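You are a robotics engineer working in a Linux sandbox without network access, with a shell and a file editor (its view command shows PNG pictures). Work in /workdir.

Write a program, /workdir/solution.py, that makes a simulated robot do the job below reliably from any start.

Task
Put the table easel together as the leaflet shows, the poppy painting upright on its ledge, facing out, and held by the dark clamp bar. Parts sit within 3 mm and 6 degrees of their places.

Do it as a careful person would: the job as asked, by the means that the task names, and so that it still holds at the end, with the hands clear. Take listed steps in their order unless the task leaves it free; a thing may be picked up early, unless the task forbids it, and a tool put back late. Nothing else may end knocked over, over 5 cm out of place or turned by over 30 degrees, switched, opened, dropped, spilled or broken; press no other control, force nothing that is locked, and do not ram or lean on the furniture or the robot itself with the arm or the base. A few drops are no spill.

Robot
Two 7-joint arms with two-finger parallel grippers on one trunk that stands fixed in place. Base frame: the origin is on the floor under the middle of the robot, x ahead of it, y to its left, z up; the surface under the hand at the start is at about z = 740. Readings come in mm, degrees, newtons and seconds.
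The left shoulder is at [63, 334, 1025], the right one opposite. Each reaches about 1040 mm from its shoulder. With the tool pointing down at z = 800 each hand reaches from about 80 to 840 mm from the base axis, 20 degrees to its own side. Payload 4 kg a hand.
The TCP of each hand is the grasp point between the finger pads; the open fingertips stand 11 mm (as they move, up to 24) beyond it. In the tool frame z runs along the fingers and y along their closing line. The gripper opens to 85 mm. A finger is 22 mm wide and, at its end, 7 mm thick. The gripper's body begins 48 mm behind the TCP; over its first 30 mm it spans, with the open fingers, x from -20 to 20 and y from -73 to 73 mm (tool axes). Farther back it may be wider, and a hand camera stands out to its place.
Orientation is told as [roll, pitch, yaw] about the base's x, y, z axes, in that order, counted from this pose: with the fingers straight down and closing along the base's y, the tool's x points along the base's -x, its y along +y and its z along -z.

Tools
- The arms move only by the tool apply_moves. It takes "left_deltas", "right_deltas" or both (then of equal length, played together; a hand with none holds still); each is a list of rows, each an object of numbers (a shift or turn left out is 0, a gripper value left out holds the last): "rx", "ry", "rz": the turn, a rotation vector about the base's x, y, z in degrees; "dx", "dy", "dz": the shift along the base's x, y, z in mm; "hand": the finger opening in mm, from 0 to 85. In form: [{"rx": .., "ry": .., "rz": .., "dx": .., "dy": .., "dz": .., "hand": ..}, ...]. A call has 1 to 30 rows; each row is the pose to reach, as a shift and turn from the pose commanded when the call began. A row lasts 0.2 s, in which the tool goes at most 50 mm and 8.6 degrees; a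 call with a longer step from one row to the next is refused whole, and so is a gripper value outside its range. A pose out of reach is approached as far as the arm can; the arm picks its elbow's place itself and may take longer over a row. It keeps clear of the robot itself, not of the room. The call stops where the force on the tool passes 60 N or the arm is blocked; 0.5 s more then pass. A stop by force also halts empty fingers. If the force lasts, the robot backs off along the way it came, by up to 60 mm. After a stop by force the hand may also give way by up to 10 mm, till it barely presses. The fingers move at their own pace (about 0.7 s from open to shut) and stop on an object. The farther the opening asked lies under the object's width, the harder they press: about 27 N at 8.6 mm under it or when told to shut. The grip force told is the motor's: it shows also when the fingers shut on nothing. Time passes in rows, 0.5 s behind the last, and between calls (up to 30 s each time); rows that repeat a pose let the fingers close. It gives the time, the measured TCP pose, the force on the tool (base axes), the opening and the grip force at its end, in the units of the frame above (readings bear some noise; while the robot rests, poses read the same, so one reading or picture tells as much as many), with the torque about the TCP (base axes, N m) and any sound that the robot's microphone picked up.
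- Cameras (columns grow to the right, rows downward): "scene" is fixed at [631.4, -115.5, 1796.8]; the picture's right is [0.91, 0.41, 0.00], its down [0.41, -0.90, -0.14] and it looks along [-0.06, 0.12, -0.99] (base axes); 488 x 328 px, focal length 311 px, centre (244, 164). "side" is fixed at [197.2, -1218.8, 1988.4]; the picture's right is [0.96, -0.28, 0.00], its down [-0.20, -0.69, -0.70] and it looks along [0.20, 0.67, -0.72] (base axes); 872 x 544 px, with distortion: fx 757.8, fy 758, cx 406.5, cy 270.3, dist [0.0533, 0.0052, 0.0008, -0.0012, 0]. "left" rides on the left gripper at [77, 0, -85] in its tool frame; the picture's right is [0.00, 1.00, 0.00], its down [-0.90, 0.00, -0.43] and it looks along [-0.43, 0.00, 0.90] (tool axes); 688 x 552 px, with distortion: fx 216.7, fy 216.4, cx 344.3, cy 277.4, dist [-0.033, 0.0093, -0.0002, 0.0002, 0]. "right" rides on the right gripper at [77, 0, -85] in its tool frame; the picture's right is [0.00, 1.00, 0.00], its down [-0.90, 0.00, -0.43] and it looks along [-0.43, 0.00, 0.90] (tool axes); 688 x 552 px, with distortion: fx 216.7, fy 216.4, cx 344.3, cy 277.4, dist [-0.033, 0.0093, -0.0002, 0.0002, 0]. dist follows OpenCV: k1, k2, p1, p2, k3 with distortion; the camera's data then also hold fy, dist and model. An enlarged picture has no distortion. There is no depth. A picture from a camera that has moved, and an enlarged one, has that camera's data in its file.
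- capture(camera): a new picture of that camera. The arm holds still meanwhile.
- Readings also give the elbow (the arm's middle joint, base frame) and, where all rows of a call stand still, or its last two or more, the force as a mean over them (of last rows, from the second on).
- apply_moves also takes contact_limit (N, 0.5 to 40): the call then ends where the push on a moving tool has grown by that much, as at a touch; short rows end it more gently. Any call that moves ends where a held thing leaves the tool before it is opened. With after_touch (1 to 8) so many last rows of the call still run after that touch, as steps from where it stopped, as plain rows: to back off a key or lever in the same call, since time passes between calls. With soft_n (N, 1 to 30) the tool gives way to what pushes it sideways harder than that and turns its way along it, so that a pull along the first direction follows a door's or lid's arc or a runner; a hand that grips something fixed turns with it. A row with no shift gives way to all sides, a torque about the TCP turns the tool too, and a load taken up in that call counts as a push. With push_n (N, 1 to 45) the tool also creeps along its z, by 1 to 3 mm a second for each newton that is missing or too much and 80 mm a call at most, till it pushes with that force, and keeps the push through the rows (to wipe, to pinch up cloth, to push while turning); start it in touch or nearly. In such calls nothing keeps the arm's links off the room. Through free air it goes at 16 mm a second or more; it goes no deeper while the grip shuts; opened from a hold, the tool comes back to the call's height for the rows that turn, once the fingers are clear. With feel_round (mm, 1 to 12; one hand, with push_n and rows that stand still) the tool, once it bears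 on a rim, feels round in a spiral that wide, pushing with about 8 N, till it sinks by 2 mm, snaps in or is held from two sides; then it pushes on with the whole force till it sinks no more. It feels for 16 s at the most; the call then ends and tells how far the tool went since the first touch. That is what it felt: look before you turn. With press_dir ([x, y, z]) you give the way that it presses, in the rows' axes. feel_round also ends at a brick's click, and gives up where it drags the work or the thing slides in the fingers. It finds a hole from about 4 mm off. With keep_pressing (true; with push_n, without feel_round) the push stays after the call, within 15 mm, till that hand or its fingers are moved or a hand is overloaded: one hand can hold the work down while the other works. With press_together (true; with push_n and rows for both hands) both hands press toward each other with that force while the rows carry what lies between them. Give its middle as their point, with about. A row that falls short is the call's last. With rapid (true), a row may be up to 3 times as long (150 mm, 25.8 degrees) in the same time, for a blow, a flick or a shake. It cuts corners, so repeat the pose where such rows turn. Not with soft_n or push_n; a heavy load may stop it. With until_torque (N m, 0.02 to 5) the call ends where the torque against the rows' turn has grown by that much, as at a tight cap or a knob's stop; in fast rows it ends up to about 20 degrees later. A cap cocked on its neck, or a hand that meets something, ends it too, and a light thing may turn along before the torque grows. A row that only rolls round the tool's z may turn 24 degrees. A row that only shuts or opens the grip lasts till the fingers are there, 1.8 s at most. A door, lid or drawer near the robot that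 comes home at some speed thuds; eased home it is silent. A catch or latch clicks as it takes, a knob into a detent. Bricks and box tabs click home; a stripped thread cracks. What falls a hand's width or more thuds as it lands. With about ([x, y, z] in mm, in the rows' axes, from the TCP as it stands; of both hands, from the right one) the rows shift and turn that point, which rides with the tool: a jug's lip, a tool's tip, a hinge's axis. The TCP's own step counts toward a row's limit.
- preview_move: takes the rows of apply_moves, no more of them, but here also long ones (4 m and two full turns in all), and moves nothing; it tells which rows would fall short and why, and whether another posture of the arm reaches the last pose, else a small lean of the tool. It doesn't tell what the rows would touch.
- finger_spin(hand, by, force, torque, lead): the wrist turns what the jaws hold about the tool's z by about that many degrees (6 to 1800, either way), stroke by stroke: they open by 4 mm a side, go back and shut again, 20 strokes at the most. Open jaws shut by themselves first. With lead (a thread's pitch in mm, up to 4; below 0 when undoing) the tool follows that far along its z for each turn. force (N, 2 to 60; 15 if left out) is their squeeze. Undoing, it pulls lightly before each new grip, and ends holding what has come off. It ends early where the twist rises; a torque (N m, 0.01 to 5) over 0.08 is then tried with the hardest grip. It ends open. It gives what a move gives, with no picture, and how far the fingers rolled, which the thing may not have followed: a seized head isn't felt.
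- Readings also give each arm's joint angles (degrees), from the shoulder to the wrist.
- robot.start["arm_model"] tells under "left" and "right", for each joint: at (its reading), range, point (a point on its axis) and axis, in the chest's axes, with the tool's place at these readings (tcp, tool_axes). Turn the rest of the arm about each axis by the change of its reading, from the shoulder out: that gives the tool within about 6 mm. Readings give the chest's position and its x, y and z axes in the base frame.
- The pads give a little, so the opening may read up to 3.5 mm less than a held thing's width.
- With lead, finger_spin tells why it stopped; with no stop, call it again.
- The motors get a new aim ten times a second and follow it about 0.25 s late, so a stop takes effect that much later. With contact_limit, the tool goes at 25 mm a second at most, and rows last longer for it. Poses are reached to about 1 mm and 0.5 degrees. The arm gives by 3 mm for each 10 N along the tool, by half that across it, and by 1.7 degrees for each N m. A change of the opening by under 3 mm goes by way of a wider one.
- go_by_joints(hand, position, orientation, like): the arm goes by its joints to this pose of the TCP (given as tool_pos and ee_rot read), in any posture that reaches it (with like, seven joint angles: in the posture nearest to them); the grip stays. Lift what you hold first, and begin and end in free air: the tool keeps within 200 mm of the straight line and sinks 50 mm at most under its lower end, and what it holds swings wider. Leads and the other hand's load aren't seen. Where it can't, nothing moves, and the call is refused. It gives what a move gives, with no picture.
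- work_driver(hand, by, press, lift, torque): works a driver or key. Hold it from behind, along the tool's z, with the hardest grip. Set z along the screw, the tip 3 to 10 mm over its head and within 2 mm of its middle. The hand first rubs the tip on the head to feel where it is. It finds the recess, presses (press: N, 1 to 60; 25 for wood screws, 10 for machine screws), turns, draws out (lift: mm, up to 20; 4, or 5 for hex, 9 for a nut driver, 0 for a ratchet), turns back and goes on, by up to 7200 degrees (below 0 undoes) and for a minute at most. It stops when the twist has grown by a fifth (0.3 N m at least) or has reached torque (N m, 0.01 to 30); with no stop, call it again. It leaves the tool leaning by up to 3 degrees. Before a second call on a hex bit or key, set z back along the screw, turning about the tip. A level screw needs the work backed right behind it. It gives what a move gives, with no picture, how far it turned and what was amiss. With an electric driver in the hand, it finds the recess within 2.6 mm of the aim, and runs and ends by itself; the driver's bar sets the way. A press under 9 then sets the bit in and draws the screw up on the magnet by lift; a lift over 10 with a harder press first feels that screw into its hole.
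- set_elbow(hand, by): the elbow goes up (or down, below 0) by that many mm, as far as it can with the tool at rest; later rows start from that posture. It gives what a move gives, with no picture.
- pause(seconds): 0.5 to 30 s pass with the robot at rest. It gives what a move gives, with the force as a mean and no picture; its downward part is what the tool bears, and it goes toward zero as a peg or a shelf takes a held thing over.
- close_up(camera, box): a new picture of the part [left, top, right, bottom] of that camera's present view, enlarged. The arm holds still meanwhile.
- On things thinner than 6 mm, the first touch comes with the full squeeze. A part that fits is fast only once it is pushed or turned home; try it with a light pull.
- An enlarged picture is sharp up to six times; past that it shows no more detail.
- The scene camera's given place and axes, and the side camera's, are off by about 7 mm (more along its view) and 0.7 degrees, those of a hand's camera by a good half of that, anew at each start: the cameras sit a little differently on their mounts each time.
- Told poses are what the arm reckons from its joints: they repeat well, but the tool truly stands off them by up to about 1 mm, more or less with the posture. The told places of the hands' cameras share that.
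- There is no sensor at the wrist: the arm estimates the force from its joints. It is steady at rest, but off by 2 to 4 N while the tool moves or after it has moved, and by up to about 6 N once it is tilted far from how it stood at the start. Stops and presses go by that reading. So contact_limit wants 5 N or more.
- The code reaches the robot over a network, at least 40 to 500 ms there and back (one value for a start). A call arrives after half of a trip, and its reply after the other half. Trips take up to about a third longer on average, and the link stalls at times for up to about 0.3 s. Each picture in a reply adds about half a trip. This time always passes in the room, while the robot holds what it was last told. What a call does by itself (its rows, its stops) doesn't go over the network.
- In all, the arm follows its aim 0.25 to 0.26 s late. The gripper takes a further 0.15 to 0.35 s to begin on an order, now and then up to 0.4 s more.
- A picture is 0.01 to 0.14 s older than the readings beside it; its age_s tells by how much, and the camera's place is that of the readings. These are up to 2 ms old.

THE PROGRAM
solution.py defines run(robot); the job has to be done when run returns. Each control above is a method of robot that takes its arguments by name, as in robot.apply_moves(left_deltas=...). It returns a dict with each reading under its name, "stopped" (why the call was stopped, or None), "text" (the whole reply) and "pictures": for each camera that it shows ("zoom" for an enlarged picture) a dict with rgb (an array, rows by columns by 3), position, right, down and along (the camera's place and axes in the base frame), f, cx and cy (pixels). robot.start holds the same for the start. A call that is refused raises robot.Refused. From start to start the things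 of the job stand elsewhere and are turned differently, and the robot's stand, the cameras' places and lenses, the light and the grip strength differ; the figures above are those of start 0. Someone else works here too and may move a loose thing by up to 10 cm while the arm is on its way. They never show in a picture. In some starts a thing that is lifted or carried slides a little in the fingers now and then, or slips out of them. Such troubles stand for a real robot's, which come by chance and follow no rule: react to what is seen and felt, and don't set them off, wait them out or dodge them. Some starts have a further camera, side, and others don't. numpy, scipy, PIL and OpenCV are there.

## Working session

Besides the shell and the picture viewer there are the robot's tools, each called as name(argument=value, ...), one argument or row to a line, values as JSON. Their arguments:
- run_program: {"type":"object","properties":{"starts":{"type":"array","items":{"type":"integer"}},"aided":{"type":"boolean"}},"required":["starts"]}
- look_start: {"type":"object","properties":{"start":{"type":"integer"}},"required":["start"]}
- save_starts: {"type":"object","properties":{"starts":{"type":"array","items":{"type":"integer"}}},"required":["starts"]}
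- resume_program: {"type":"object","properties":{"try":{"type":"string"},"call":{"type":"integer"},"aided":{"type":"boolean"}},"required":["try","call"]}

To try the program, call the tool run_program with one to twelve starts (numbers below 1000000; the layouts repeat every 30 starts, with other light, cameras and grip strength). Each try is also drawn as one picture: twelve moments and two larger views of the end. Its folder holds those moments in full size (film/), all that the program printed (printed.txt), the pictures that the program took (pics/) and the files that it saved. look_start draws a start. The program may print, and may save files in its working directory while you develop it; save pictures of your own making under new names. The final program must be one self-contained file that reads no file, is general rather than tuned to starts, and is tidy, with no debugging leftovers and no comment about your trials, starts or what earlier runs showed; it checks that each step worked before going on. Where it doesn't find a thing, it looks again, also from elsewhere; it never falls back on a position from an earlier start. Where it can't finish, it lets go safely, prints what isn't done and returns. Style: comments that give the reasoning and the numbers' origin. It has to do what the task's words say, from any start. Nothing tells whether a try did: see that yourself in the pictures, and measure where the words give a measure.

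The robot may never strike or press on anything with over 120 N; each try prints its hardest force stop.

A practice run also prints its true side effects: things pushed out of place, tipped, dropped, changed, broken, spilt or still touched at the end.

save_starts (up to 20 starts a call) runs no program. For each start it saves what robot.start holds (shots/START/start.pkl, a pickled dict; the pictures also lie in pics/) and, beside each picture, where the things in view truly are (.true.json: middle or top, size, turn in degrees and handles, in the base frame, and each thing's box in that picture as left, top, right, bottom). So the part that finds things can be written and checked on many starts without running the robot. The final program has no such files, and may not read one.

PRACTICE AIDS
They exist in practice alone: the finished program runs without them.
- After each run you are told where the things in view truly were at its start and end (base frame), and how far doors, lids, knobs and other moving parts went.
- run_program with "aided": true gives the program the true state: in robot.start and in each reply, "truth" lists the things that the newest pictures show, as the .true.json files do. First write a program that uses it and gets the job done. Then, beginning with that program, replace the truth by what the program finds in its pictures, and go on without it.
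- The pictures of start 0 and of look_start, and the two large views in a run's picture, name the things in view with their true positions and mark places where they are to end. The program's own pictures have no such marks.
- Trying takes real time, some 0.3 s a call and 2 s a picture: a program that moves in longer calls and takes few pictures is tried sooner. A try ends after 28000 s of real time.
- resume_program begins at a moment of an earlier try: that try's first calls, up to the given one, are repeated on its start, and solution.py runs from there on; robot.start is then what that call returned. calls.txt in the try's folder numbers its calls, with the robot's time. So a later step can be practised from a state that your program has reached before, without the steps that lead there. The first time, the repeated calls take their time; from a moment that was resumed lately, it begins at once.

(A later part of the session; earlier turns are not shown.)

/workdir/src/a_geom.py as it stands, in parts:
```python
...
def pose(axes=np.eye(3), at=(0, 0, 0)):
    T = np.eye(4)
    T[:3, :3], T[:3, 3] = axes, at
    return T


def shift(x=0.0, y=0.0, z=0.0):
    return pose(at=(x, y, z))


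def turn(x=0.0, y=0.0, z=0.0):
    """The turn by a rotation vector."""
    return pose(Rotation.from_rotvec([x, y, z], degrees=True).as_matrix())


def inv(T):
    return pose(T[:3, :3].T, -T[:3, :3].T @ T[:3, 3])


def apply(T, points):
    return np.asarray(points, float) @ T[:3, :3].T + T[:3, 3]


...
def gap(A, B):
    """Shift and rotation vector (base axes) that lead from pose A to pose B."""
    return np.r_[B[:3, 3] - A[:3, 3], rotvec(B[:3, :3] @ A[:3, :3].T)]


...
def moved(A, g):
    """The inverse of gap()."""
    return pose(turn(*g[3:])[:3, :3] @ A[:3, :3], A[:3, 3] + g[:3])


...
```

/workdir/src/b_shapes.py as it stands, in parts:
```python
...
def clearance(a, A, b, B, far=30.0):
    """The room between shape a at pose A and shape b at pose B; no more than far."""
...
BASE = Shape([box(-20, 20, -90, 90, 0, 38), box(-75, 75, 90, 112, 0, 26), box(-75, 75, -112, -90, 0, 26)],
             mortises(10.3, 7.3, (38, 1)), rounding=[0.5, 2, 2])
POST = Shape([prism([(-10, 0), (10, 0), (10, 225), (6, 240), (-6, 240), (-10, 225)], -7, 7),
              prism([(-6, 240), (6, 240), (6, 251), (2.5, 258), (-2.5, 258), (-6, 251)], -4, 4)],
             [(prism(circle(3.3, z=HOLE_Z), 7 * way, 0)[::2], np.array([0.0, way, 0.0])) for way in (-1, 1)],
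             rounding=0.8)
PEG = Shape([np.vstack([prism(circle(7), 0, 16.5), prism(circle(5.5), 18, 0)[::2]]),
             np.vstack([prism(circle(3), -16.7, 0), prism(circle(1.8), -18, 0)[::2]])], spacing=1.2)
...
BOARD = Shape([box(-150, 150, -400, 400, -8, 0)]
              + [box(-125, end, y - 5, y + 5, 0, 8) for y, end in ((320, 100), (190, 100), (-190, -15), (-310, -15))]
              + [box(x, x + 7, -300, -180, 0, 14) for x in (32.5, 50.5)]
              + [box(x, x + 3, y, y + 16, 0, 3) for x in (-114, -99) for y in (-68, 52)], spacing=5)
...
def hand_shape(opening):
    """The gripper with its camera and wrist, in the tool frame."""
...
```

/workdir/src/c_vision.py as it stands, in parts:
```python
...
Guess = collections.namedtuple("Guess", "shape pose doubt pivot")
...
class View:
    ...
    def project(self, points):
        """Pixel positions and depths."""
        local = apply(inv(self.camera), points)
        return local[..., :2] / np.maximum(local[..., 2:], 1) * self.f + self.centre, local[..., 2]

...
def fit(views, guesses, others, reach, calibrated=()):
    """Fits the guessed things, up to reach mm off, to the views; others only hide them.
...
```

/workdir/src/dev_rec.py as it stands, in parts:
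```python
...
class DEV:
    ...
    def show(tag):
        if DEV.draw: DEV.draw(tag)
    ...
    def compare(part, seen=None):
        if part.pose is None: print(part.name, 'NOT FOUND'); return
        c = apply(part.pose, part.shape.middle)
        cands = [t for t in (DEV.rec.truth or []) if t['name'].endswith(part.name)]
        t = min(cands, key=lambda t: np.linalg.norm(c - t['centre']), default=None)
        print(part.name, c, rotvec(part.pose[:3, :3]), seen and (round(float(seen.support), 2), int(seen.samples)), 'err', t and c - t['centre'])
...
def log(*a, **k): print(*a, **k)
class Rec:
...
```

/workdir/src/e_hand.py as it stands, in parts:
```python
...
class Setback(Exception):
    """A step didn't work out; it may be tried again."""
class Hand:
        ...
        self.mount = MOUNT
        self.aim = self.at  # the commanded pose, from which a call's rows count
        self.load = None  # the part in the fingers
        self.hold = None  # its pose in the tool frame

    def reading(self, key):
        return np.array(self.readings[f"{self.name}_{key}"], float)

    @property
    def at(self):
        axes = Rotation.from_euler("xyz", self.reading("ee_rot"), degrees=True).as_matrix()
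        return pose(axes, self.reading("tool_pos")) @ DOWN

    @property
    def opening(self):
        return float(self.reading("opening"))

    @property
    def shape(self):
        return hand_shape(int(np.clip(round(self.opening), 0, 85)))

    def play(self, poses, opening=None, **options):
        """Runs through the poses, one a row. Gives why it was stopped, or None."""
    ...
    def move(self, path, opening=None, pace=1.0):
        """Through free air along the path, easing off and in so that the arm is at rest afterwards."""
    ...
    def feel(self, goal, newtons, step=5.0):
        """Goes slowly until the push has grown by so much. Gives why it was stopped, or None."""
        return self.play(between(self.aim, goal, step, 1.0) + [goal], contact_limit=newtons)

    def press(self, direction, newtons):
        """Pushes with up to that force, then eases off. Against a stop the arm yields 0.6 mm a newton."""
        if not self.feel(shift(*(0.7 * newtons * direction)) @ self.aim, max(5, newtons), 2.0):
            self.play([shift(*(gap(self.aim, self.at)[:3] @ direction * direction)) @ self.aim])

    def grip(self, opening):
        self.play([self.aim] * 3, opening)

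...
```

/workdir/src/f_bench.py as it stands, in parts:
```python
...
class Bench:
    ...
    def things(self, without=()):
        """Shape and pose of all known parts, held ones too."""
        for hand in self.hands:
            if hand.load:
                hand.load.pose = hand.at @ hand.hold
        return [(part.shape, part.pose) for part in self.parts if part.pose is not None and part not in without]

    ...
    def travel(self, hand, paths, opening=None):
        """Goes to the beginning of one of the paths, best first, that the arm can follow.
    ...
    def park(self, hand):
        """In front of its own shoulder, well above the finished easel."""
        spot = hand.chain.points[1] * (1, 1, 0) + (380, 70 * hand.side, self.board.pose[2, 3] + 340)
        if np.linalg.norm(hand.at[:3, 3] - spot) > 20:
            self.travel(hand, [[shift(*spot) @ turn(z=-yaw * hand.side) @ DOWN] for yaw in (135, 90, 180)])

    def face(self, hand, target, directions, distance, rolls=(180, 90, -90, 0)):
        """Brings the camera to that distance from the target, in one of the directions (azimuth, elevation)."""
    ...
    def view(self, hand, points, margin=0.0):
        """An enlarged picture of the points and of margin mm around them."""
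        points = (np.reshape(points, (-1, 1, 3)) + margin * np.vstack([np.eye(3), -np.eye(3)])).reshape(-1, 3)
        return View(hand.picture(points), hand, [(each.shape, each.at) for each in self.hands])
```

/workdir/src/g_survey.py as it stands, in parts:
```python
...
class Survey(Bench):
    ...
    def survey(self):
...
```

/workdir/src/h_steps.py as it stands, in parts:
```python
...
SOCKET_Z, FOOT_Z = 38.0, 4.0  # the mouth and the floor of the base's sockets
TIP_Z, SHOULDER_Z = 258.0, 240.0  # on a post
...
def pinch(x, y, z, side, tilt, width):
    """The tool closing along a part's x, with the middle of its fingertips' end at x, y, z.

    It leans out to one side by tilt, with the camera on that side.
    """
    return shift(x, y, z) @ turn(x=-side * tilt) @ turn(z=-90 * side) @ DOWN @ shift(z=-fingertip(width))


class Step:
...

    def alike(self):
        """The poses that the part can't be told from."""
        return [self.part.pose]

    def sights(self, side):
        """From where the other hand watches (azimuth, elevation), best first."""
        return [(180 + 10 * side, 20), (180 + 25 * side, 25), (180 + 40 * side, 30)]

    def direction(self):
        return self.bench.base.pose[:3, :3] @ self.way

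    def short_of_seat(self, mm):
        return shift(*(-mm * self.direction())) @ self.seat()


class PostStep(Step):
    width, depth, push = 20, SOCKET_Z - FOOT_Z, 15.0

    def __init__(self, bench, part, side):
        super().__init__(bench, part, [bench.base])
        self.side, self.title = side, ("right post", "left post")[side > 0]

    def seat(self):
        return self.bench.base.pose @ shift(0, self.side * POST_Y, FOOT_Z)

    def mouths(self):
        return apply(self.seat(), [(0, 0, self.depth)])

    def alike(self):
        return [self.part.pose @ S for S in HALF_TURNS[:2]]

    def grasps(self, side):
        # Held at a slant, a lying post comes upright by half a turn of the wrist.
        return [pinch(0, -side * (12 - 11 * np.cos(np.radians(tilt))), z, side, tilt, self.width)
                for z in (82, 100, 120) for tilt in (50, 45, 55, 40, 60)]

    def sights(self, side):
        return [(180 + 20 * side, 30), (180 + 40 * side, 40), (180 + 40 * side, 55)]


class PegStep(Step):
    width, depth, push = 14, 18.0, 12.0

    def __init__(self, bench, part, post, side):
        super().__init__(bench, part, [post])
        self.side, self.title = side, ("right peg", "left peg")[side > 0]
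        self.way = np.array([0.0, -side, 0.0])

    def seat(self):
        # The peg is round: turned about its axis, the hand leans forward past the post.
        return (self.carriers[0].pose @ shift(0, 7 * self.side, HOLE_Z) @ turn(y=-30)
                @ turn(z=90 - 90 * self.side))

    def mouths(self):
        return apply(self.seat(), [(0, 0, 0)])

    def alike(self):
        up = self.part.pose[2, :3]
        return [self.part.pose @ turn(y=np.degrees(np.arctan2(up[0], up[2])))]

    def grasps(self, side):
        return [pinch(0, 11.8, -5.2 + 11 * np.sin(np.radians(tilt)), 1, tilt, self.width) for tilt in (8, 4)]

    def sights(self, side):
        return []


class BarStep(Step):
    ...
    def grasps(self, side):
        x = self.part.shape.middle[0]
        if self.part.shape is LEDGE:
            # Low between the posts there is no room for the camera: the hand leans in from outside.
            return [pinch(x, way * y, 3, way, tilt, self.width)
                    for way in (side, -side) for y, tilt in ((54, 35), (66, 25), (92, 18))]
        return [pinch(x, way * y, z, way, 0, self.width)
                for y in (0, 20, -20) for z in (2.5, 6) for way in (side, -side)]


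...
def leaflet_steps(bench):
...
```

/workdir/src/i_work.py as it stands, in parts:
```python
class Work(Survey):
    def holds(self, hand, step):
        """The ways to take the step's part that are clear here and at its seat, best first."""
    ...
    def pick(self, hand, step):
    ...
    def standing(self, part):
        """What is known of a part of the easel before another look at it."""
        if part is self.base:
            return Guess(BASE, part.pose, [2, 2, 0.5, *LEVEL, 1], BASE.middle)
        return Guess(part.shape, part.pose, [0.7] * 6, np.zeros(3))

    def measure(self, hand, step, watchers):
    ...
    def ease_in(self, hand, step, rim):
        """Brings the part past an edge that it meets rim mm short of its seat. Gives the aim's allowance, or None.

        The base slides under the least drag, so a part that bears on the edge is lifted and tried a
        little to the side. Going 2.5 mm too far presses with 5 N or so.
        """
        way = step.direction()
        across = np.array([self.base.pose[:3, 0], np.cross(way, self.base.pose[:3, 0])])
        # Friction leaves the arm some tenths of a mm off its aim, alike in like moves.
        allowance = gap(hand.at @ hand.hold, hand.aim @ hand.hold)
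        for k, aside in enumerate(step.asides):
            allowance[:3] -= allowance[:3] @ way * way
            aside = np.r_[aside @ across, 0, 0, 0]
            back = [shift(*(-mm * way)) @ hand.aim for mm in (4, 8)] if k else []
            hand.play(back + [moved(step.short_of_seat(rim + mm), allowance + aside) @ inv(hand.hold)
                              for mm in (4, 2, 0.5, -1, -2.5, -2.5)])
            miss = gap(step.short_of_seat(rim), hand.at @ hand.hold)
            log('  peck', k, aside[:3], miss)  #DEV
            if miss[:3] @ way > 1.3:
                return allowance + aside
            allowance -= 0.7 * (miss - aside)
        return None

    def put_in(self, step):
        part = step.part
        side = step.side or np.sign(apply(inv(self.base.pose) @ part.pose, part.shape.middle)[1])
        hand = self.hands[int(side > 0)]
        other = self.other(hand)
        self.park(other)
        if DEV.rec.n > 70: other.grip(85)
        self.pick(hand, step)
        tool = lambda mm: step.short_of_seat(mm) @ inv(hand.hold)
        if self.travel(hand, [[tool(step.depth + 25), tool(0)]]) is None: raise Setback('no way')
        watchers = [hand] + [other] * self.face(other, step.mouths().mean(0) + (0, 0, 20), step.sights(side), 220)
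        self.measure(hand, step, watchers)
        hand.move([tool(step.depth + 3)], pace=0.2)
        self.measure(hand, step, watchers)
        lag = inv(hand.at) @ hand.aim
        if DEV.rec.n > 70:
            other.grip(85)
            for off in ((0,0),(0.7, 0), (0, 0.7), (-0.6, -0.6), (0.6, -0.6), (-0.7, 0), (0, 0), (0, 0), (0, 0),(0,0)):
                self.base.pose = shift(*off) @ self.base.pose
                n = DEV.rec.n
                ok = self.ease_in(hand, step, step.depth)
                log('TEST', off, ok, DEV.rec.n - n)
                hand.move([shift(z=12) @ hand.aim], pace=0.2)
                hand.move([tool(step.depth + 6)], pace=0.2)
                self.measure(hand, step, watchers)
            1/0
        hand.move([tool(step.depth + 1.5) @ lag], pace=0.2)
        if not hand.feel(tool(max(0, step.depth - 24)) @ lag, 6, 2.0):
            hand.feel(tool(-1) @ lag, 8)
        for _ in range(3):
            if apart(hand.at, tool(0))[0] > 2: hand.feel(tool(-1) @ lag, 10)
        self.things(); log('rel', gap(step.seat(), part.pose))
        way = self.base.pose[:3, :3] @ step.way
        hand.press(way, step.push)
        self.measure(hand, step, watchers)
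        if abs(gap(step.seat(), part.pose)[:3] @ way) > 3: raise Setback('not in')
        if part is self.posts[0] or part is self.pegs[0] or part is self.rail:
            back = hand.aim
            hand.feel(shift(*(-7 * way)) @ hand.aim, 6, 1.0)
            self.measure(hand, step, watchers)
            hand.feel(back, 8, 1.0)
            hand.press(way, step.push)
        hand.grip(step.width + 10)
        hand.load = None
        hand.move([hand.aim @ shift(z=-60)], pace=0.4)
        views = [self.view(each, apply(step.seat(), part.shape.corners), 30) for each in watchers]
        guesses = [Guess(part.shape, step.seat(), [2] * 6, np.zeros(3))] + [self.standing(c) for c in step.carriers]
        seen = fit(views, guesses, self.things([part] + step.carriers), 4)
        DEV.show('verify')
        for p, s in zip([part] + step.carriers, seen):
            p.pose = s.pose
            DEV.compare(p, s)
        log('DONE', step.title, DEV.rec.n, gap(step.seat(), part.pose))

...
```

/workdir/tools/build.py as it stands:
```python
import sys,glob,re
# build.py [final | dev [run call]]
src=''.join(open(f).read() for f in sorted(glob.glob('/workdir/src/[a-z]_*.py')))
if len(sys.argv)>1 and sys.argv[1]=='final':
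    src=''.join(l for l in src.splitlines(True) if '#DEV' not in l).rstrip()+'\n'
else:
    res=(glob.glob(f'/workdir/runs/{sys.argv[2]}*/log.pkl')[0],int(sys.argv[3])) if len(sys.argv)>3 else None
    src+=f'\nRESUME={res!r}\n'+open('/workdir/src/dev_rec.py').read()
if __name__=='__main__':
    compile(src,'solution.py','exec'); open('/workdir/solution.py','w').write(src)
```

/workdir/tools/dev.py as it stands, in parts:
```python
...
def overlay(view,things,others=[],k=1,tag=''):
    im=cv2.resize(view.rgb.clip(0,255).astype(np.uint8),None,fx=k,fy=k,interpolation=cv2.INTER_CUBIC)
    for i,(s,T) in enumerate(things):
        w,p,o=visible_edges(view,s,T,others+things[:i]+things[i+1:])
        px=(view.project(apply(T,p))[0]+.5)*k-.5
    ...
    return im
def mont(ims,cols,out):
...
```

```bash
cd /workdir && python3 - <<'E'
p='src/i_work.py'; s=open(p).read()
s=s.replace("for mm in (4, 2, 0.5, -1, -2.5, -2.5)","for mm in (4, 2, 0.5, -1, -2.5, -4.5, -4.5)").replace("@ way > 1.3","@ way > 1.8").replace("0.7 * (miss - aside)","0.4 * (miss - aside)")
a=s.index('    def put_in'); b=s.index('def run')
s=s[:a]+'''    def put_in(self, step):
        part = step.part
        side = step.side or np.sign(apply(inv(self.base.pose) @ part.pose, part.shape.middle)[1])
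        hand = self.hands[int(side > 0)]
        other = self.other(hand)
        self.park(other)
        self.pick(hand, step)
        tool = lambda mm: step.short_of_seat(mm) @ inv(hand.hold)
        if self.travel(hand, [[tool(step.depth + 25), tool(0)]]) is None: raise Setback('no way')
        watchers = [hand] + [other] * self.face(other, step.mouths().mean(0) + (0, 0, 20), step.sights(side), 220)
        self.measure(hand, step, watchers)
        hand.move([tool(step.depth + 6)], pace=0.2)
        self.measure(hand, step, watchers)
        for k, rim in enumerate(step.rims):
            if k:
                hand.feel(moved(step.short_of_seat(rim + 4), allowance) @ inv(hand.hold), 10)
            allowance = self.ease_in(hand, step, rim)
            if allowance is None: raise Setback('caught')
        way = step.direction()
        for _ in range(3):
            if gap(hand.at @ hand.hold, step.seat())[:3] @ way > 2:
                hand.feel(moved(step.short_of_seat(-1), allowance) @ inv(hand.hold), 10)
        self.things(); log('rel', gap(step.seat(), part.pose))
        hand.press(way, step.push)
        self.measure(hand, step, watchers)
        if abs(gap(step.seat(), part.pose)[:3] @ way) > 3: raise Setback('not in')
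        if part is self.pegs[0] or part is self.rail:
            back = hand.aim
            hand.feel(shift(*(-7 * way)) @ hand.aim, 8, 1.0)
            self.measure(hand, step, watchers)
            hand.feel(back, 8, 1.0)
            hand.press(way, step.push)
        hand.grip(step.width + 10)
        hand.load = None
        hand.move([hand.aim @ shift(z=-60)], pace=0.4)
        views = [self.view(each, apply(step.seat(), part.shape.corners), 30) for each in watchers]
        guesses = [Guess(part.shape, step.seat(), [2] * 6, np.zeros(3))] + [self.standing(c) for c in step.carriers]
        seen = fit(views, guesses, self.things([part] + step.carriers), 4)
        DEV.show('verify')
        for p, s in zip([part] + step.carriers, seen):
            p.pose = s.pose
            DEV.compare(p, s)
        log('DONE', step.title, DEV.rec.n, gap(step.seat(), part.pose))


'''+s[b:]
open(p,'w').write(s)
p='src/h_steps.py'; s=open(p).read()
s=s.replace('''    def alike(self):
        """The poses''','''    @property
    def rims(self):
        """How far short of its seat the part meets edges on which it may catch."""
        return [self.depth]

    def alike(self):
        """The poses''')
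s=s.replace('''    def short_of_seat(self, mm):
        left, right''','''    @property
    def rims(self):
        return [height - self.height for height in (TIP_Z, SHOULDER_Z) if height > self.height]

    def short_of_seat(self, mm):
        left, right''')
s=s.replace("20, SOCKET_Z - FOOT_Z, 15.0","20, SOCKET_Z - FOOT_Z, 6.0")
open(p,'w').write(s)
p='src/f_bench.py'; s=open(p).read()
s=s.replace("for yaw in (135, 90, 180)])","for yaw in (135, 90, 180)])\n            if hand.opening < 80:\n                hand.grip(85)")
open(p,'w').write(s)
E
python3 tools/build.py dev
```

```text
(no output)
```

run_program(
  starts=[0],
  aided=true,
)

```text
start 0: the program ran to its end; ended at 202 s after 80 calls; force stops 0; side effects: none; picture: runs/017_start0/film.png
truly, at the start (base frame, mm): easel post middle [470.0, 219.0, 763.0], turned 89.0 degrees; easel peg middle [465.0, 16.0, 755.0], turned -164.0 degrees; easel post middle [470.0, -289.0, 763.0], turned 91.0 degrees; easel peg middle [465.0, -86.0, 755.0], turned -164.0 degrees; easel ledge middle [542.0, 220.0, 770.0], turned -90.0 degrees; poppy painting middle [615.0, -275.0, 808.0], turned -90.0 degrees; dark clamp bar middle [674.0, 299.0, 762.0], turned 18.0 degrees; easel top rail middle [530.0, -285.0, 763.0], turned -90.0 degrees; easel base middle [575.0, -35.0, 767.0], turned -90.0 degrees; table easel drawing board middle [570.0, -35.0, 751.0], turned -90.0 degrees; table easel leaflet middle [890.0, -113.0, 873.0], turned -78.0 degrees
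truly, at the end (base frame, mm): easel post middle [575.0, 25.0, 881.0], turned 90.0 degrees; easel peg middle [465.0, 16.0, 755.0], turned -164.0 degrees; easel post middle [575.0, -95.0, 881.0], turned 89.0 degrees; easel peg middle [465.0, -86.0, 755.0], turned -164.0 degrees; easel ledge middle [542.0, 220.0, 770.0], turned -90.0 degrees; poppy painting middle [615.0, -275.0, 808.0], turned -90.0 degrees; dark clamp bar middle [674.0, 299.0, 762.0], turned 18.0 degrees; easel top rail middle [530.0, -285.0, 763.0], turned -90.0 degrees; easel base middle [575.0, -35.0, 767.0], turned -90.0 degrees; table easel drawing board middle [570.0, -35.0, 751.0], turned -90.0 degrees
7.88] [ 0.07 -0.08  0.05] (0.96, 604) err [0.14 0.35 0.88]
DONE left post 50 [-0.23  0.39  0.56 -0.12 -0.02 -0.16]
grasp right post 36 34 2.4049554047789243 5 1
post [ 469.85 -289.68  762.9 ] [   2.07 -126.5   126.29] (1.0, 166) err [-0.15 -0.68 -0.1 ]
rel [-0.24 -0.31  0.45 -0.02  0.12  0.05]
post [574.91 -96.21 883.11] [-0.13 -0.06  1.08] (0.95, 222) err [-0.09 -1.21  2.11]
base [575.22 -35.89 768.01] [-0.06 -0.12 -0.01] (0.96, 568) err [ 0.22 -0.89  1.01]
DONE right post 78 [-0.2  -0.61  1.03 -0.07  0.06  1.09]
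Traceback (most recent call last):
<run_path>.Setback: no grasp
cpu 52 real 181
```

```bash
cd /workdir && grep -v cand runs/017*/dev.txt | grep -E "peck|DONE|grasp|Setback|Error" | cut -c1-120; tail -42 runs/017*/dev.txt | cut -c1-200
```

```text
grasp left post 24 34 2.2127150540857414 5 4
  peck 0 [0. 0. 0.] [-0.46  0.56 -4.96  0.25  0.13  0.36]
DONE left post 50 [-0.23  0.39  0.56 -0.12 -0.02 -0.16]
grasp right post 36 34 2.4049554047789243 5 1
  peck 0 [0. 0. 0.] [-0.55 -0.24 -3.65 -0.01  0.4  -0.07]
DONE right post 78 [-0.2  -0.61  1.03 -0.07  0.06  1.09]
    raise Setback("no grasp")
<run_path>.Setback: no grasp
   #56 t=158.6 r apply [470.4, -259.4, 775.5] [-2.8, 45.1, -91.8] F [2.2, -2.1, -0.1] o 33.9 0.1 J [-56, 74, -63, 105, 26, 41, 82] {'contact_limit': 8}
   #57 t=160.6 r apply [470.3, -259.4, 775.8] [-2.7, 45.1, -91.8] F [3.9, -1.6, -0.2] o 19.9 27.1 J [-56, 74, -63, 105, 26, 41, 82] 
   #58 t=162.9 r apply [470.0, -259.5, 815.7] [-2.7, 45.1, -91.8] F [0.0, -1.2, -2.8] o 19.9 26.7 J [-57, 70, -66, 105, 23, 44, 80] 
   #59 t=169.8 r apply [542.1, -155.5, 908.9] [-39.9, -22.8, 155.5] F [1.7, -2.6, -0.9] o 19.9 27.4 J [-29, 46, -40, 95, -23, 48, -17] 
   #60 t=173.8 r apply [575.1, -107.8, 910.9] [-0.2, -45.0, 90.4] F [0.5, -2.7, -1.1] o 19.9 26.7 J [-14, 44, -25, 89, -35, 51, -69] 
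   #61 t=178.3 l apply [399.8, -112.9, 838.7] [21.7, 0.0, -110.3] F [-0.1, 0.0, 0.6] o 84.6 0.0 J [72, 37, 18, 101, 5, 25, -133] 
  moved post [-0.49 -0.95  1.21  0.61  0.16  1.44] post [574.86 -97.44 942.29] [0.62 0.02 1.7 ] (0.97, 126) err [-0.14 -2.44  1.29]
  moved base [-0.1  -1.21  0.19  0.01 -0.   -0.09] base [575.04 -35.85 768.08] [ 0.08 -0.08 -0.05] (0.96, 508) err [ 0.04 -0.85  1.08]
  rel [-0.21 -0.22 60.3   0.54  0.1   1.74]
   #65 t=181.8 r apply [574.9, -106.8, 890.8] [-0.3, -44.6, 88.9] F [3.2, 0.0, -2.3] o 19.9 27.0 J [-14, 46, -25, 91, -36, 47, -68] 
  moved post [-0.35 -0.1   0.   -0.12  0.37  0.21] post [575.41 -96.05 922.01] [0.09 0.32 0.34] (0.99, 170) err [ 0.41 -2.05  2.01]
  moved base [-0.11  0.09  0.29  0.03 -0.    0.05] base [574.93 -35.77 768.37] [ 0.1  -0.08  0.01] (0.97, 436) err [-0.07 -0.77  1.37]
  rel [-0.28 -0.1  39.75 -0.01  0.4   0.33]
   #69 t=185.2 r apply [574.5, -107.0, 881.4] [-0.3, -44.6, 88.5] F [2.4, -1.4, 1.3] o 19.9 26.3 J [-14, 46, -25, 92, -37, 46, -67] 
  peck 0 [0. 0. 0.] [-0.55 -0.24 -3.65 -0.01  0.4  -0.07]
   #70 t=187.6 r apply [574.4, -107.0, 851.5] [-0.7, -44.6, 88.9] F [1.6, -2.6, 2.6] o 19.9 27.1 J [-15, 50, -25, 93, -38, 43, -64] {'contact_limit': 10}
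rel [-0.24 -0.31  0.45 -0.02  0.12  0.05]
   #71 t=189.1 r apply [574.4, -107.2, 851.5] [-0.7, -44.7, 89.0] F [3.2, -0.6, -0.4] o 19.9 27.0 J [-15, 50, -25, 93, -38, 43, -63] {'contact_limit': 6.0} stopped in row 4 (right hand): the force on 
  moved post [ 0.23 -0.16  0.56 -0.44 -0.35  0.79] post [574.22 -95.67 883.29] [-0.26 -0.32  0.94] (0.97, 157) err [-0.78 -1.67  2.29]
  moved base [ 0.1   0.13 -0.2  -0.21 -0.04  0.01] base [575.02 -35.57 768.17] [-0.1  -0.12  0.02] (0.94, 495) err [ 0.02 -0.57  1.17]
  rel [-0.13 -0.64  1.01 -0.15 -0.2   0.93]
   #75 t=192.2 r apply [574.5, -107.2, 851.6] [-0.8, -44.7, 89.0] F [1.9, -2.6, -1.8] o 30.0 0.1 J [-15, 50, -25, 93, -38, 43, -64] 
   #76 t=194.6 r apply [573.4, -149.5, 893.7] [-0.8, -44.7, 89.0] F [3.4, -0.9, -1.0] o 30.0 0.0 J [-19, 45, -24, 91, -36, 51, -65] 
post [574.91 -96.21 883.11] [-0.13 -0.06  1.08] (0.95, 222) err [-0.09 -1.21  2.11]
base [575.22 -35.89 768.01] [-0.06 -0.12 -0.01] (0.96, 568) err [ 0.22 -0.89  1.01]
DONE right post 78 [-0.2  -0.61  1.03 -0.07  0.06  1.09]
   #79 t=199.2 r apply [440.6, -405.3, 1088.4] [-0.2, 0.0, 134.8] F [1.8, -2.0, 0.5] o 30.0 0.1 J [-24, 11, -16, 86, 3, 82, -37] 
   #80 t=201.4 r apply [440.7, -405.3, 1088.2] [-0.2, 0.0, 134.8] F [2.1, -2.5, 0.8] o 85.0 0.1 J [-24, 11, -16, 86, 3, 82, -37] 
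Traceback (most recent call last):
  File "solution.py", line 1251, in run
    try: _run(rec)
         ~~~~^^^^^
  File "solution.py", line 1192, in run
    w.put_in(step)
    ~~~~~~~~^^^^^^
  File "solution.py", line 1148, in put_in
    self.pick(hand, step)
    ~~~~~~~~~^^^^^^^^^^^^
  File "solution.py", line 1084, in pick
    raise Setback("no grasp")
<run_path>.Setback: no grasp
cpu 52 real 181
```

```bash
cd /workdir && cat > /tmp/a.py <<'E'
exec(open('/workdir/tools/dev.py').read())
class Off:
    offline=1
    class Refused(Exception): pass
rec=Rec(Off(),pickle.load(open(glob.glob('runs/017*/log.pkl')[0],'rb')),10**6)
w=Work(rec)
keep=[]
os_=w.search
def s2(part,views,area,st):
    if part.shape is not PEG: return None
    r=os_(part,views,area,st); keep.append((views,r)); return r
w.search=s2
w.survey()
ims=[]
for views,r in keep:
    for v in views:
        im=overlay(v,[(PEG,r.pose),(BOARD,w.board.pose)],[],6)
        c=(v.project(r.pose[:3,3])[0]*6).astype(int)
        ims.append(im[max(0,c[1]-250):c[1]+250,max(0,c[0]-330):c[0]+330])
mont(ims,2,'v/a.png')
E
python3 /tmp/a.py | grep peg
```

```text
   cand peg 0.48 [464.52 -86.12 753.57] 0.89 180 -1.8
   cand peg 0.4 [464.7   17.09 753.63] 0.92 188 -1.8
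   cand peg 0.38 [462.02 -87.71 748.25] 0.85 125 -3.9
   cand peg 0.36 [465.59  17.62 750.73] 0.79 147 -4.0
peg [464.7   17.09 753.63] [ 0.09 -5.33 -1.47] (0.92, 188) err [-0.3   1.09 -1.37]
   cand peg 0.48 [464.52 -86.12 753.57] 0.89 180 -1.8
   cand peg 0.38 [462.02 -87.71 748.25] 0.85 125 -3.9
   cand peg 0.31 [466.21 -87.47 747.85] 0.84 91 -4.0
   cand peg 0.29 [532.61  54.7  763.16] 0.66 99 -7.0
peg [464.52 -86.12 753.57] [  -1.74   -3.65 -178.76] (0.89, 180) err [-0.48 -0.12 -1.43]
```

View /workdir/v/a.png

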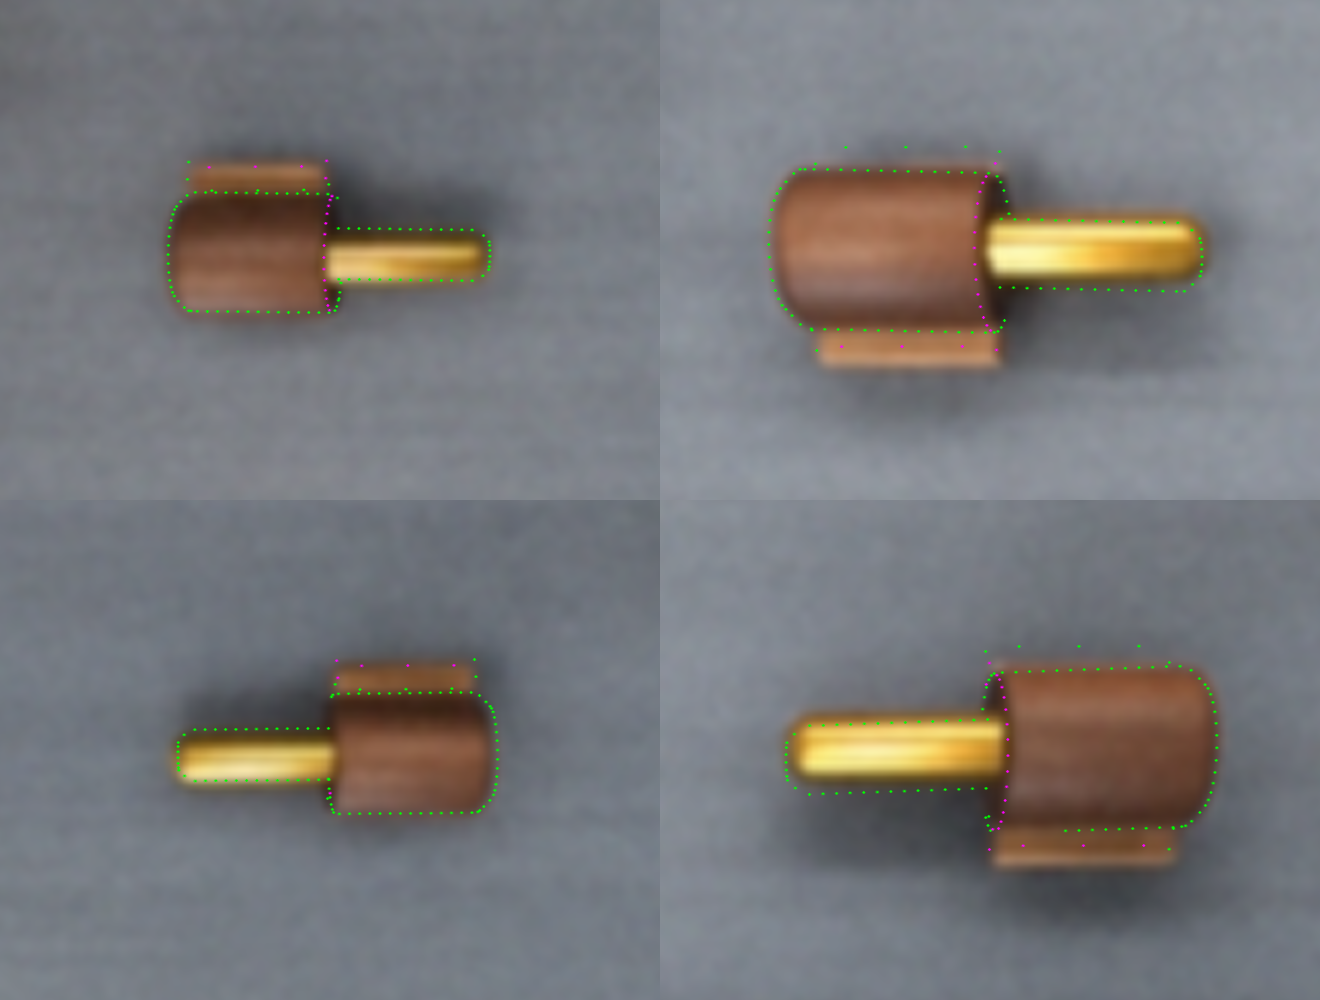

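```bash
cd /workdir && python3 - <<'E'
p='src/h_steps.py'; s=open(p).read()
s=s.replace("return [pinch(0, 11.8, -5.2 + 11 * np.sin(np.radians(tilt)), 1, tilt, self.width) for tilt in (8, 4)]","return [pinch(0, 12.3, -2.3, 1, 4, self.width)]")
s=s.replace('''        up = self.part.pose[2, :3]
        return [self.part.pose @ turn(y=np.degrees(np.arctan2(up[0], up[2])))]
''','''        # Any side of it may be up. The highlight on its brass pin blurs its tilt and height: it lies level.
        at, along = self.part.pose[:3, 3].copy(), self.part.pose[:3, 1]
        on_board = self.bench.base.pose[2, 3] + 7
        if abs(at[2] - on_board) < 4:
            at[2] = on_board
        return [shift(*at) @ turn(z=np.degrees(np.arctan2(-along[0], along[1])))]
''')
s=s.replace("14, 18.0, 12.0","14, 18.0, 1.5")
open(p,'w').write(s)
p='src/i_work.py'; s=open(p).read()
s=s.replace("    w.survey()\n","    w.survey(); z = w.base.pose[2, 3]\n").replace("        w.put_in(step)\n","        if step.part.shape is PEG: w.base.pose[2, 3] = w.board.pose[2, 3] = z\n        w.put_in(step)\n")
open(p,'w').write(s)
E
python3 tools/build.py dev 017 80
```

```text
(no output)
```

resume_program(
  try="017_start0",
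  call=80,
  aided=true,
)

```text
start 0: the program ran to its end; ended at 202 s after 0 calls; force stops 0; side effects: none; picture: runs/018_start0/film.png
truly, at the start (base frame, mm): easel post middle [470.0, 219.0, 763.0], turned 89.0 degrees; easel peg middle [465.0, 16.0, 755.0], turned -164.0 degrees; easel post middle [470.0, -289.0, 763.0], turned 91.0 degrees; easel peg middle [465.0, -86.0, 755.0], turned -164.0 degrees; easel ledge middle [542.0, 220.0, 770.0], turned -90.0 degrees; poppy painting middle [615.0, -275.0, 808.0], turned -90.0 degrees; dark clamp bar middle [674.0, 299.0, 762.0], turned 18.0 degrees; easel top rail middle [530.0, -285.0, 763.0], turned -90.0 degrees; easel base middle [575.0, -35.0, 767.0], turned -90.0 degrees; table easel drawing board middle [570.0, -35.0, 751.0], turned -90.0 degrees; table easel leaflet middle [890.0, -113.0, 873.0], turned -78.0 degrees
truly, at the end (base frame, mm): easel post middle [575.0, 25.0, 881.0], turned 90.0 degrees; easel peg middle [465.0, 16.0, 755.0], turned -164.0 degrees; easel post middle [575.0, -95.0, 881.0], turned 89.0 degrees; easel peg middle [465.0, -86.0, 755.0], turned -164.0 degrees; easel ledge middle [542.0, 220.0, 770.0], turned -90.0 degrees; poppy painting middle [615.0, -275.0, 808.0], turned -90.0 degrees; dark clamp bar middle [674.0, 299.0, 762.0], turned 18.0 degrees; easel top rail middle [530.0, -285.0, 763.0], turned -90.0 degrees; easel base middle [575.0, -35.0, 767.0], turned -90.0 degrees; table easel drawing board middle [570.0, -35.0, 751.0], turned -90.0 degrees
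67.88] [ 0.07 -0.08  0.05] (0.96, 604) err [0.14 0.35 0.88]
DONE left post 50 [-0.23  0.39  0.56 -0.12 -0.02 -0.16]
grasp right post 36 34 2.4049554047789243 5 1
post [ 469.85 -289.68  762.9 ] [   2.07 -126.5   126.29] (1.0, 166) err [-0.15 -0.68 -0.1 ]
rel [-0.24 -0.31  0.45 -0.02  0.12  0.05]
post [574.91 -96.21 883.11] [-0.13 -0.06  1.08] (0.95, 222) err [-0.09 -1.21  2.11]
base [575.22 -35.89 768.01] [-0.06 -0.12 -0.01] (0.96, 568) err [ 0.22 -0.89  1.01]
DONE right post 78 [-0.2  -0.61  1.03 -0.07  0.06  1.09]
Traceback (most recent call last):
<run_path>.Setback: no grasp
cpu 46 real 46
```

```bash
cd /workdir && sed -n '/#80/,$p' runs/018*/dev.txt | cut -c1-185 | head -90
```

```text
   #80 t=201.4 r apply [440.7, -405.3, 1088.2] [-0.2, 0.0, 134.8] F [2.1, -2.5, 0.8] o 85.0 0.1 J [-24, 11, -16, 86, 3, 82, -37] 
Traceback (most recent call last):
  File "solution.py", line 1256, in run
    try: _run(rec)
         ~~~~^^^^^
  File "solution.py", line 1197, in run
    w.put_in(step)
    ~~~~~~~~^^^^^^
  File "solution.py", line 1152, in put_in
    self.pick(hand, step)
    ~~~~~~~~~^^^^^^^^^^^^
  File "solution.py", line 1088, in pick
    raise Setback("no grasp")
<run_path>.Setback: no grasp
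cpu 46 real 46
```

```bash
cd /workdir && cat > /tmp/a.py <<'E'
exec(open('/workdir/tools/dev.py').read())
P=shift(-110,51,7)
post=shift(0,60,4)
for tilt in (0,4,8):
  for y in (12.3,):
    g=pinch(0,y,-2.3,1,tilt,14)
    print(tilt,'pick',[round(float(clearance(hand_shape(o),P@g,*t)),1) for o in (14,28) for t in [(BOARD,shift(x=-5)),(BASE,np.eye(4)),(POST,post)]])
    for lean in (20,25,30,35,45):
        T=post@shift(0,7,62)@turn(y=-lean)@g
        print('  seat',lean,[round(float(clearance(hand_shape(o),T,*t)),1) for o in (14,24) for t in [(POST,post),(BASE,np.eye(4))]])
E
python3 /tmp/a.py
```

```text
0 pick [1.7, 16.7, 30.0, 5.0, 15.7, 30.0]
  seat 20 [-6.8, 17.2, -6.8, 17.6]
  seat 25 [-4.8, 15.2, -6.8, 15.0]
  seat 30 [-1.7, 14.1, -4.5, 12.4]
  seat 35 [-1.7, 13.3, -1.7, 11.7]
  seat 45 [-1.7, 11.8, -1.7, 9.9]
4 pick [1.4, 15.8, 30.0, 4.6, 14.0, 30.0]
  seat 20 [-3.3, 16.5, -3.4, 16.9]
  seat 25 [-3.2, 14.8, -3.3, 14.3]
  seat 30 [0.2, 14.1, -2.9, 12.2]
  seat 35 [0.9, 13.3, 1.0, 10.9]
  seat 45 [1.0, 12.0, 1.0, 9.2]
8 pick [1.0, 14.7, 30.0, 3.9, 14.0, 30.0]
  seat 20 [0.4, 15.7, 0.4, 16.1]
  seat 25 [0.6, 14.6, 0.4, 13.6]
  seat 30 [1.2, 13.4, 0.7, 11.4]
  seat 35 [1.4, 12.6, 1.4, 10.4]
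  seat 45 [1.4, 11.5, 1.4, 8.8]
```

```bash
cd /workdir && sed -i 's/pinch(0, 12.3, -2.3, 1, 4, self.width)/pinch(0, 12.3, -2.1, 1, 6, self.width)/; s/HOLE_Z) @ turn(y=-30)/HOLE_Z) @ turn(y=-40)/' src/h_steps.py && cat > /tmp/a.py <<'E'
exec(open('/workdir/tools/dev.py').read())
class R: start=pickle.load(open('shots/0/start.pkl','rb'))
w=Work(R)
E=shift(575,-35,748)
w.base.pose=E; w.board.pose=E@shift(x=-5)
w.posts[0].pose=E@shift(-105,125,15)@turn(x=-90); w.posts[1].pose=E@shift(-105,-125,15)@turn(x=90)
w.pegs[0].pose=E@shift(-110,51,7); w.pegs[1].pose=E@shift(-110,-51,7)@turn(z=180)
w.ledge.pose=E@shift(-17,255,8); w.clamp.pose=E@shift(63,255,8); w.rail.pose=E@shift(-45,-250,8); w.painting.pose=E@shift(40,-240,0)
w.hands[0].readings['right_tool_pos']=[400,-400,1100]
for step,side in zip(leaflet_steps(w),(1,0,1,0,1,0,1,0)):
    t=time.time(); print(step.title,len(w.holds(w.hands[side],step)),time.time()-t)
    if step.part is w.ledge or step.part is w.painting:
        for g in step.grasps(2*side-1): print([round(float(clearance(hand_shape(step.width),step.seat()@g,*t)),1) for t in w.things([step.part])])
    step.part.pose=step.seat()
E
python3 /tmp/a.py; python3 tools/build.py dev 017 80
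```

```text
grasp left post 32 34 3.000000000000007 5 2
left post 32 0.2604811191558838
grasp right post 36 34 3.000000000000046 5 1
right post 36 0.12964653968811035
grasp left peg 3 28 1.3983121140533328 1.2632355257070724 0
left peg 3 0.08378338813781738
grasp right peg 3 28 1.3983121140533292 1.2632355257070529 0
right peg 3 0.01230478286743164
grasp ledge 3 77 5 3.027094187161225 2
ledge 3 0.11226201057434082
[30.0, 30.0, -0.6, 30.0, 30.0, 30.0, 30.0, 9.0, 30.0]
[30.0, 30.0, -6.5, 30.0, 30.0, 30.0, 30.0, 9.0, 30.0]
[30.0, 30.0, 3.0, 30.0, 30.0, 30.0, 30.0, 9.7, 30.0]
[30.0, 30.0, 30.0, -0.6, 22.4, 30.0, 30.0, 30.0, 9.0]
[30.0, 30.0, 30.0, -6.5, 29.8, 30.0, 30.0, 30.0, 9.0]
[30.0, 30.0, 30.0, 3.0, 18.2, 30.0, 30.0, 30.0, 9.7]
grasp painting 12 24 5 5 0
painting 12 0.0512690544128418
[30.0, 30.0, 30.0, 28.9, 22.1, 30.0, 30.0, 30.0, 30.0]
[30.0, 30.0, 30.0, 22.1, 28.9, 30.0, 30.0, 30.0, 30.0]
[30.0, 30.0, 30.0, 28.9, 18.5, 30.0, 30.0, 30.0, 30.0]
[30.0, 30.0, 30.0, 18.5, 28.9, 30.0, 30.0, 30.0, 30.0]
grasp clamp bar 36 58 5 5 0
clamp bar 36 0.17074346542358398
grasp top rail 72 38 5 5 0
top rail 72 0.19328069686889648
```

```bash
cd /workdir && cat > /tmp/b.py <<'E'
exec(open('/workdir/tools/dev.py').read())
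for tilt in (10,15,20,25,30,35,40,45,50):
    for y in range(30,120):
        g=pinch(-15.5,y,3,1,tilt,63)
        if min(clearance(hand_shape(o),shift(z=z)@g,POST,shift(0,60,4)) for o in (63,73) for z in (73,150))>4: break
    print(tilt,y,[round(float(clearance(hand_shape(63),shift(-17,255,8)@g,BOARD,shift(x=-5))),1)], round(clearance(hand_shape(63),shift(z=73)@g,PEG,shift(0,67,66)),1))
E
python3 /tmp/b.py
```

```text
10 110 [9.1] 12.3
15 100 [8.2] 10.7
20 90 [7.2] 9.5
25 80 [6.4] 9.0
30 70 [2.4] 9.0
35 61 [-1.9] 9.0
40 50 [-1.4] 9.0
45 44 [2.4] 10.0
50 39 [2.6] 11.2
```

```bash
cd /workdir && sed -i 's/((54, 35), (66, 25), (92, 18))/((90, 20),)/' src/h_steps.py && python3 tools/build.py dev 017 80
```

```text
(no output)
```

resume_program(
  try="017_start0",
  call=80,
  aided=true,
)

```text
start 0: the program ran to its end; ended at 300 s after 36 calls; force stops 0; side effects: easel peg right is still touched; picture: runs/019_start0/film.png
truly, at the start (base frame, mm): easel post middle [470.0, 219.0, 763.0], turned 89.0 degrees; easel peg middle [465.0, 16.0, 755.0], turned -164.0 degrees; easel post middle [470.0, -289.0, 763.0], turned 91.0 degrees; easel peg middle [465.0, -86.0, 755.0], turned -164.0 degrees; easel ledge middle [542.0, 220.0, 770.0], turned -90.0 degrees; poppy painting middle [615.0, -275.0, 808.0], turned -90.0 degrees; dark clamp bar middle [674.0, 299.0, 762.0], turned 18.0 degrees; easel top rail middle [530.0, -285.0, 763.0], turned -90.0 degrees; easel base middle [575.0, -35.0, 767.0], turned -90.0 degrees; table easel drawing board middle [570.0, -35.0, 751.0], turned -90.0 degrees; table easel leaflet middle [890.0, -113.0, 873.0], turned -78.0 degrees
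truly, at the end (base frame, mm): easel post middle [575.0, 10.0, 881.0], turned 90.0 degrees; easel peg middle [577.0, 84.0, 755.0], turned -176.0 degrees; easel post middle [574.0, -109.0, 882.0], turned 90.0 degrees; easel peg middle [574.0, -127.0, 816.0], turned 0.0 degrees; easel ledge middle [542.0, 220.0, 770.0], turned -90.0 degrees; poppy painting middle [615.0, -275.0, 808.0], turned -90.0 degrees; dark clamp bar middle [674.0, 299.0, 762.0], turned 18.0 degrees; easel top rail middle [530.0, -285.0, 763.0], turned -90.0 degrees; easel base middle [575.0, -50.0, 767.0], turned -90.0 degrees; table easel drawing board middle [570.0, -35.0, 751.0], turned -90.0 degrees; table easel leaflet middle [890.0, -113.0, 873.0], turned -78.0 degrees
 [465.07  15.33 755.38] [-0.32 -0.03 -0.05] (1.0, 94) err [ 0.07 -0.67  0.38]
rel [ 0.07 -2.42 -0.12 -0.07 -0.11  0.07]
peg [572.05  32.21 813.86] [  0.63 -40.61   1.38] (0.2, 57) err [ -4.95 -51.79  58.86]
post [575.98  25.85 882.75] [-0.13  0.39  0.99] (0.1, 48) err [ 0.98 17.85  1.75]
DONE left peg 103 [-3.35 -0.49 -1.88  0.25 -1.    0.5 ]
grasp right peg 3 28 1.7325828911760333 1.2632355257071168 0
peg [465.07 -85.22 755.18] [   0.02    0.64 -179.94] (1.0, 96) err [0.07 0.78 0.18]
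Traceback (most recent call last):
Refused: row 1 steps farther than a row can; nothing moved
cpu 47 real 107
```

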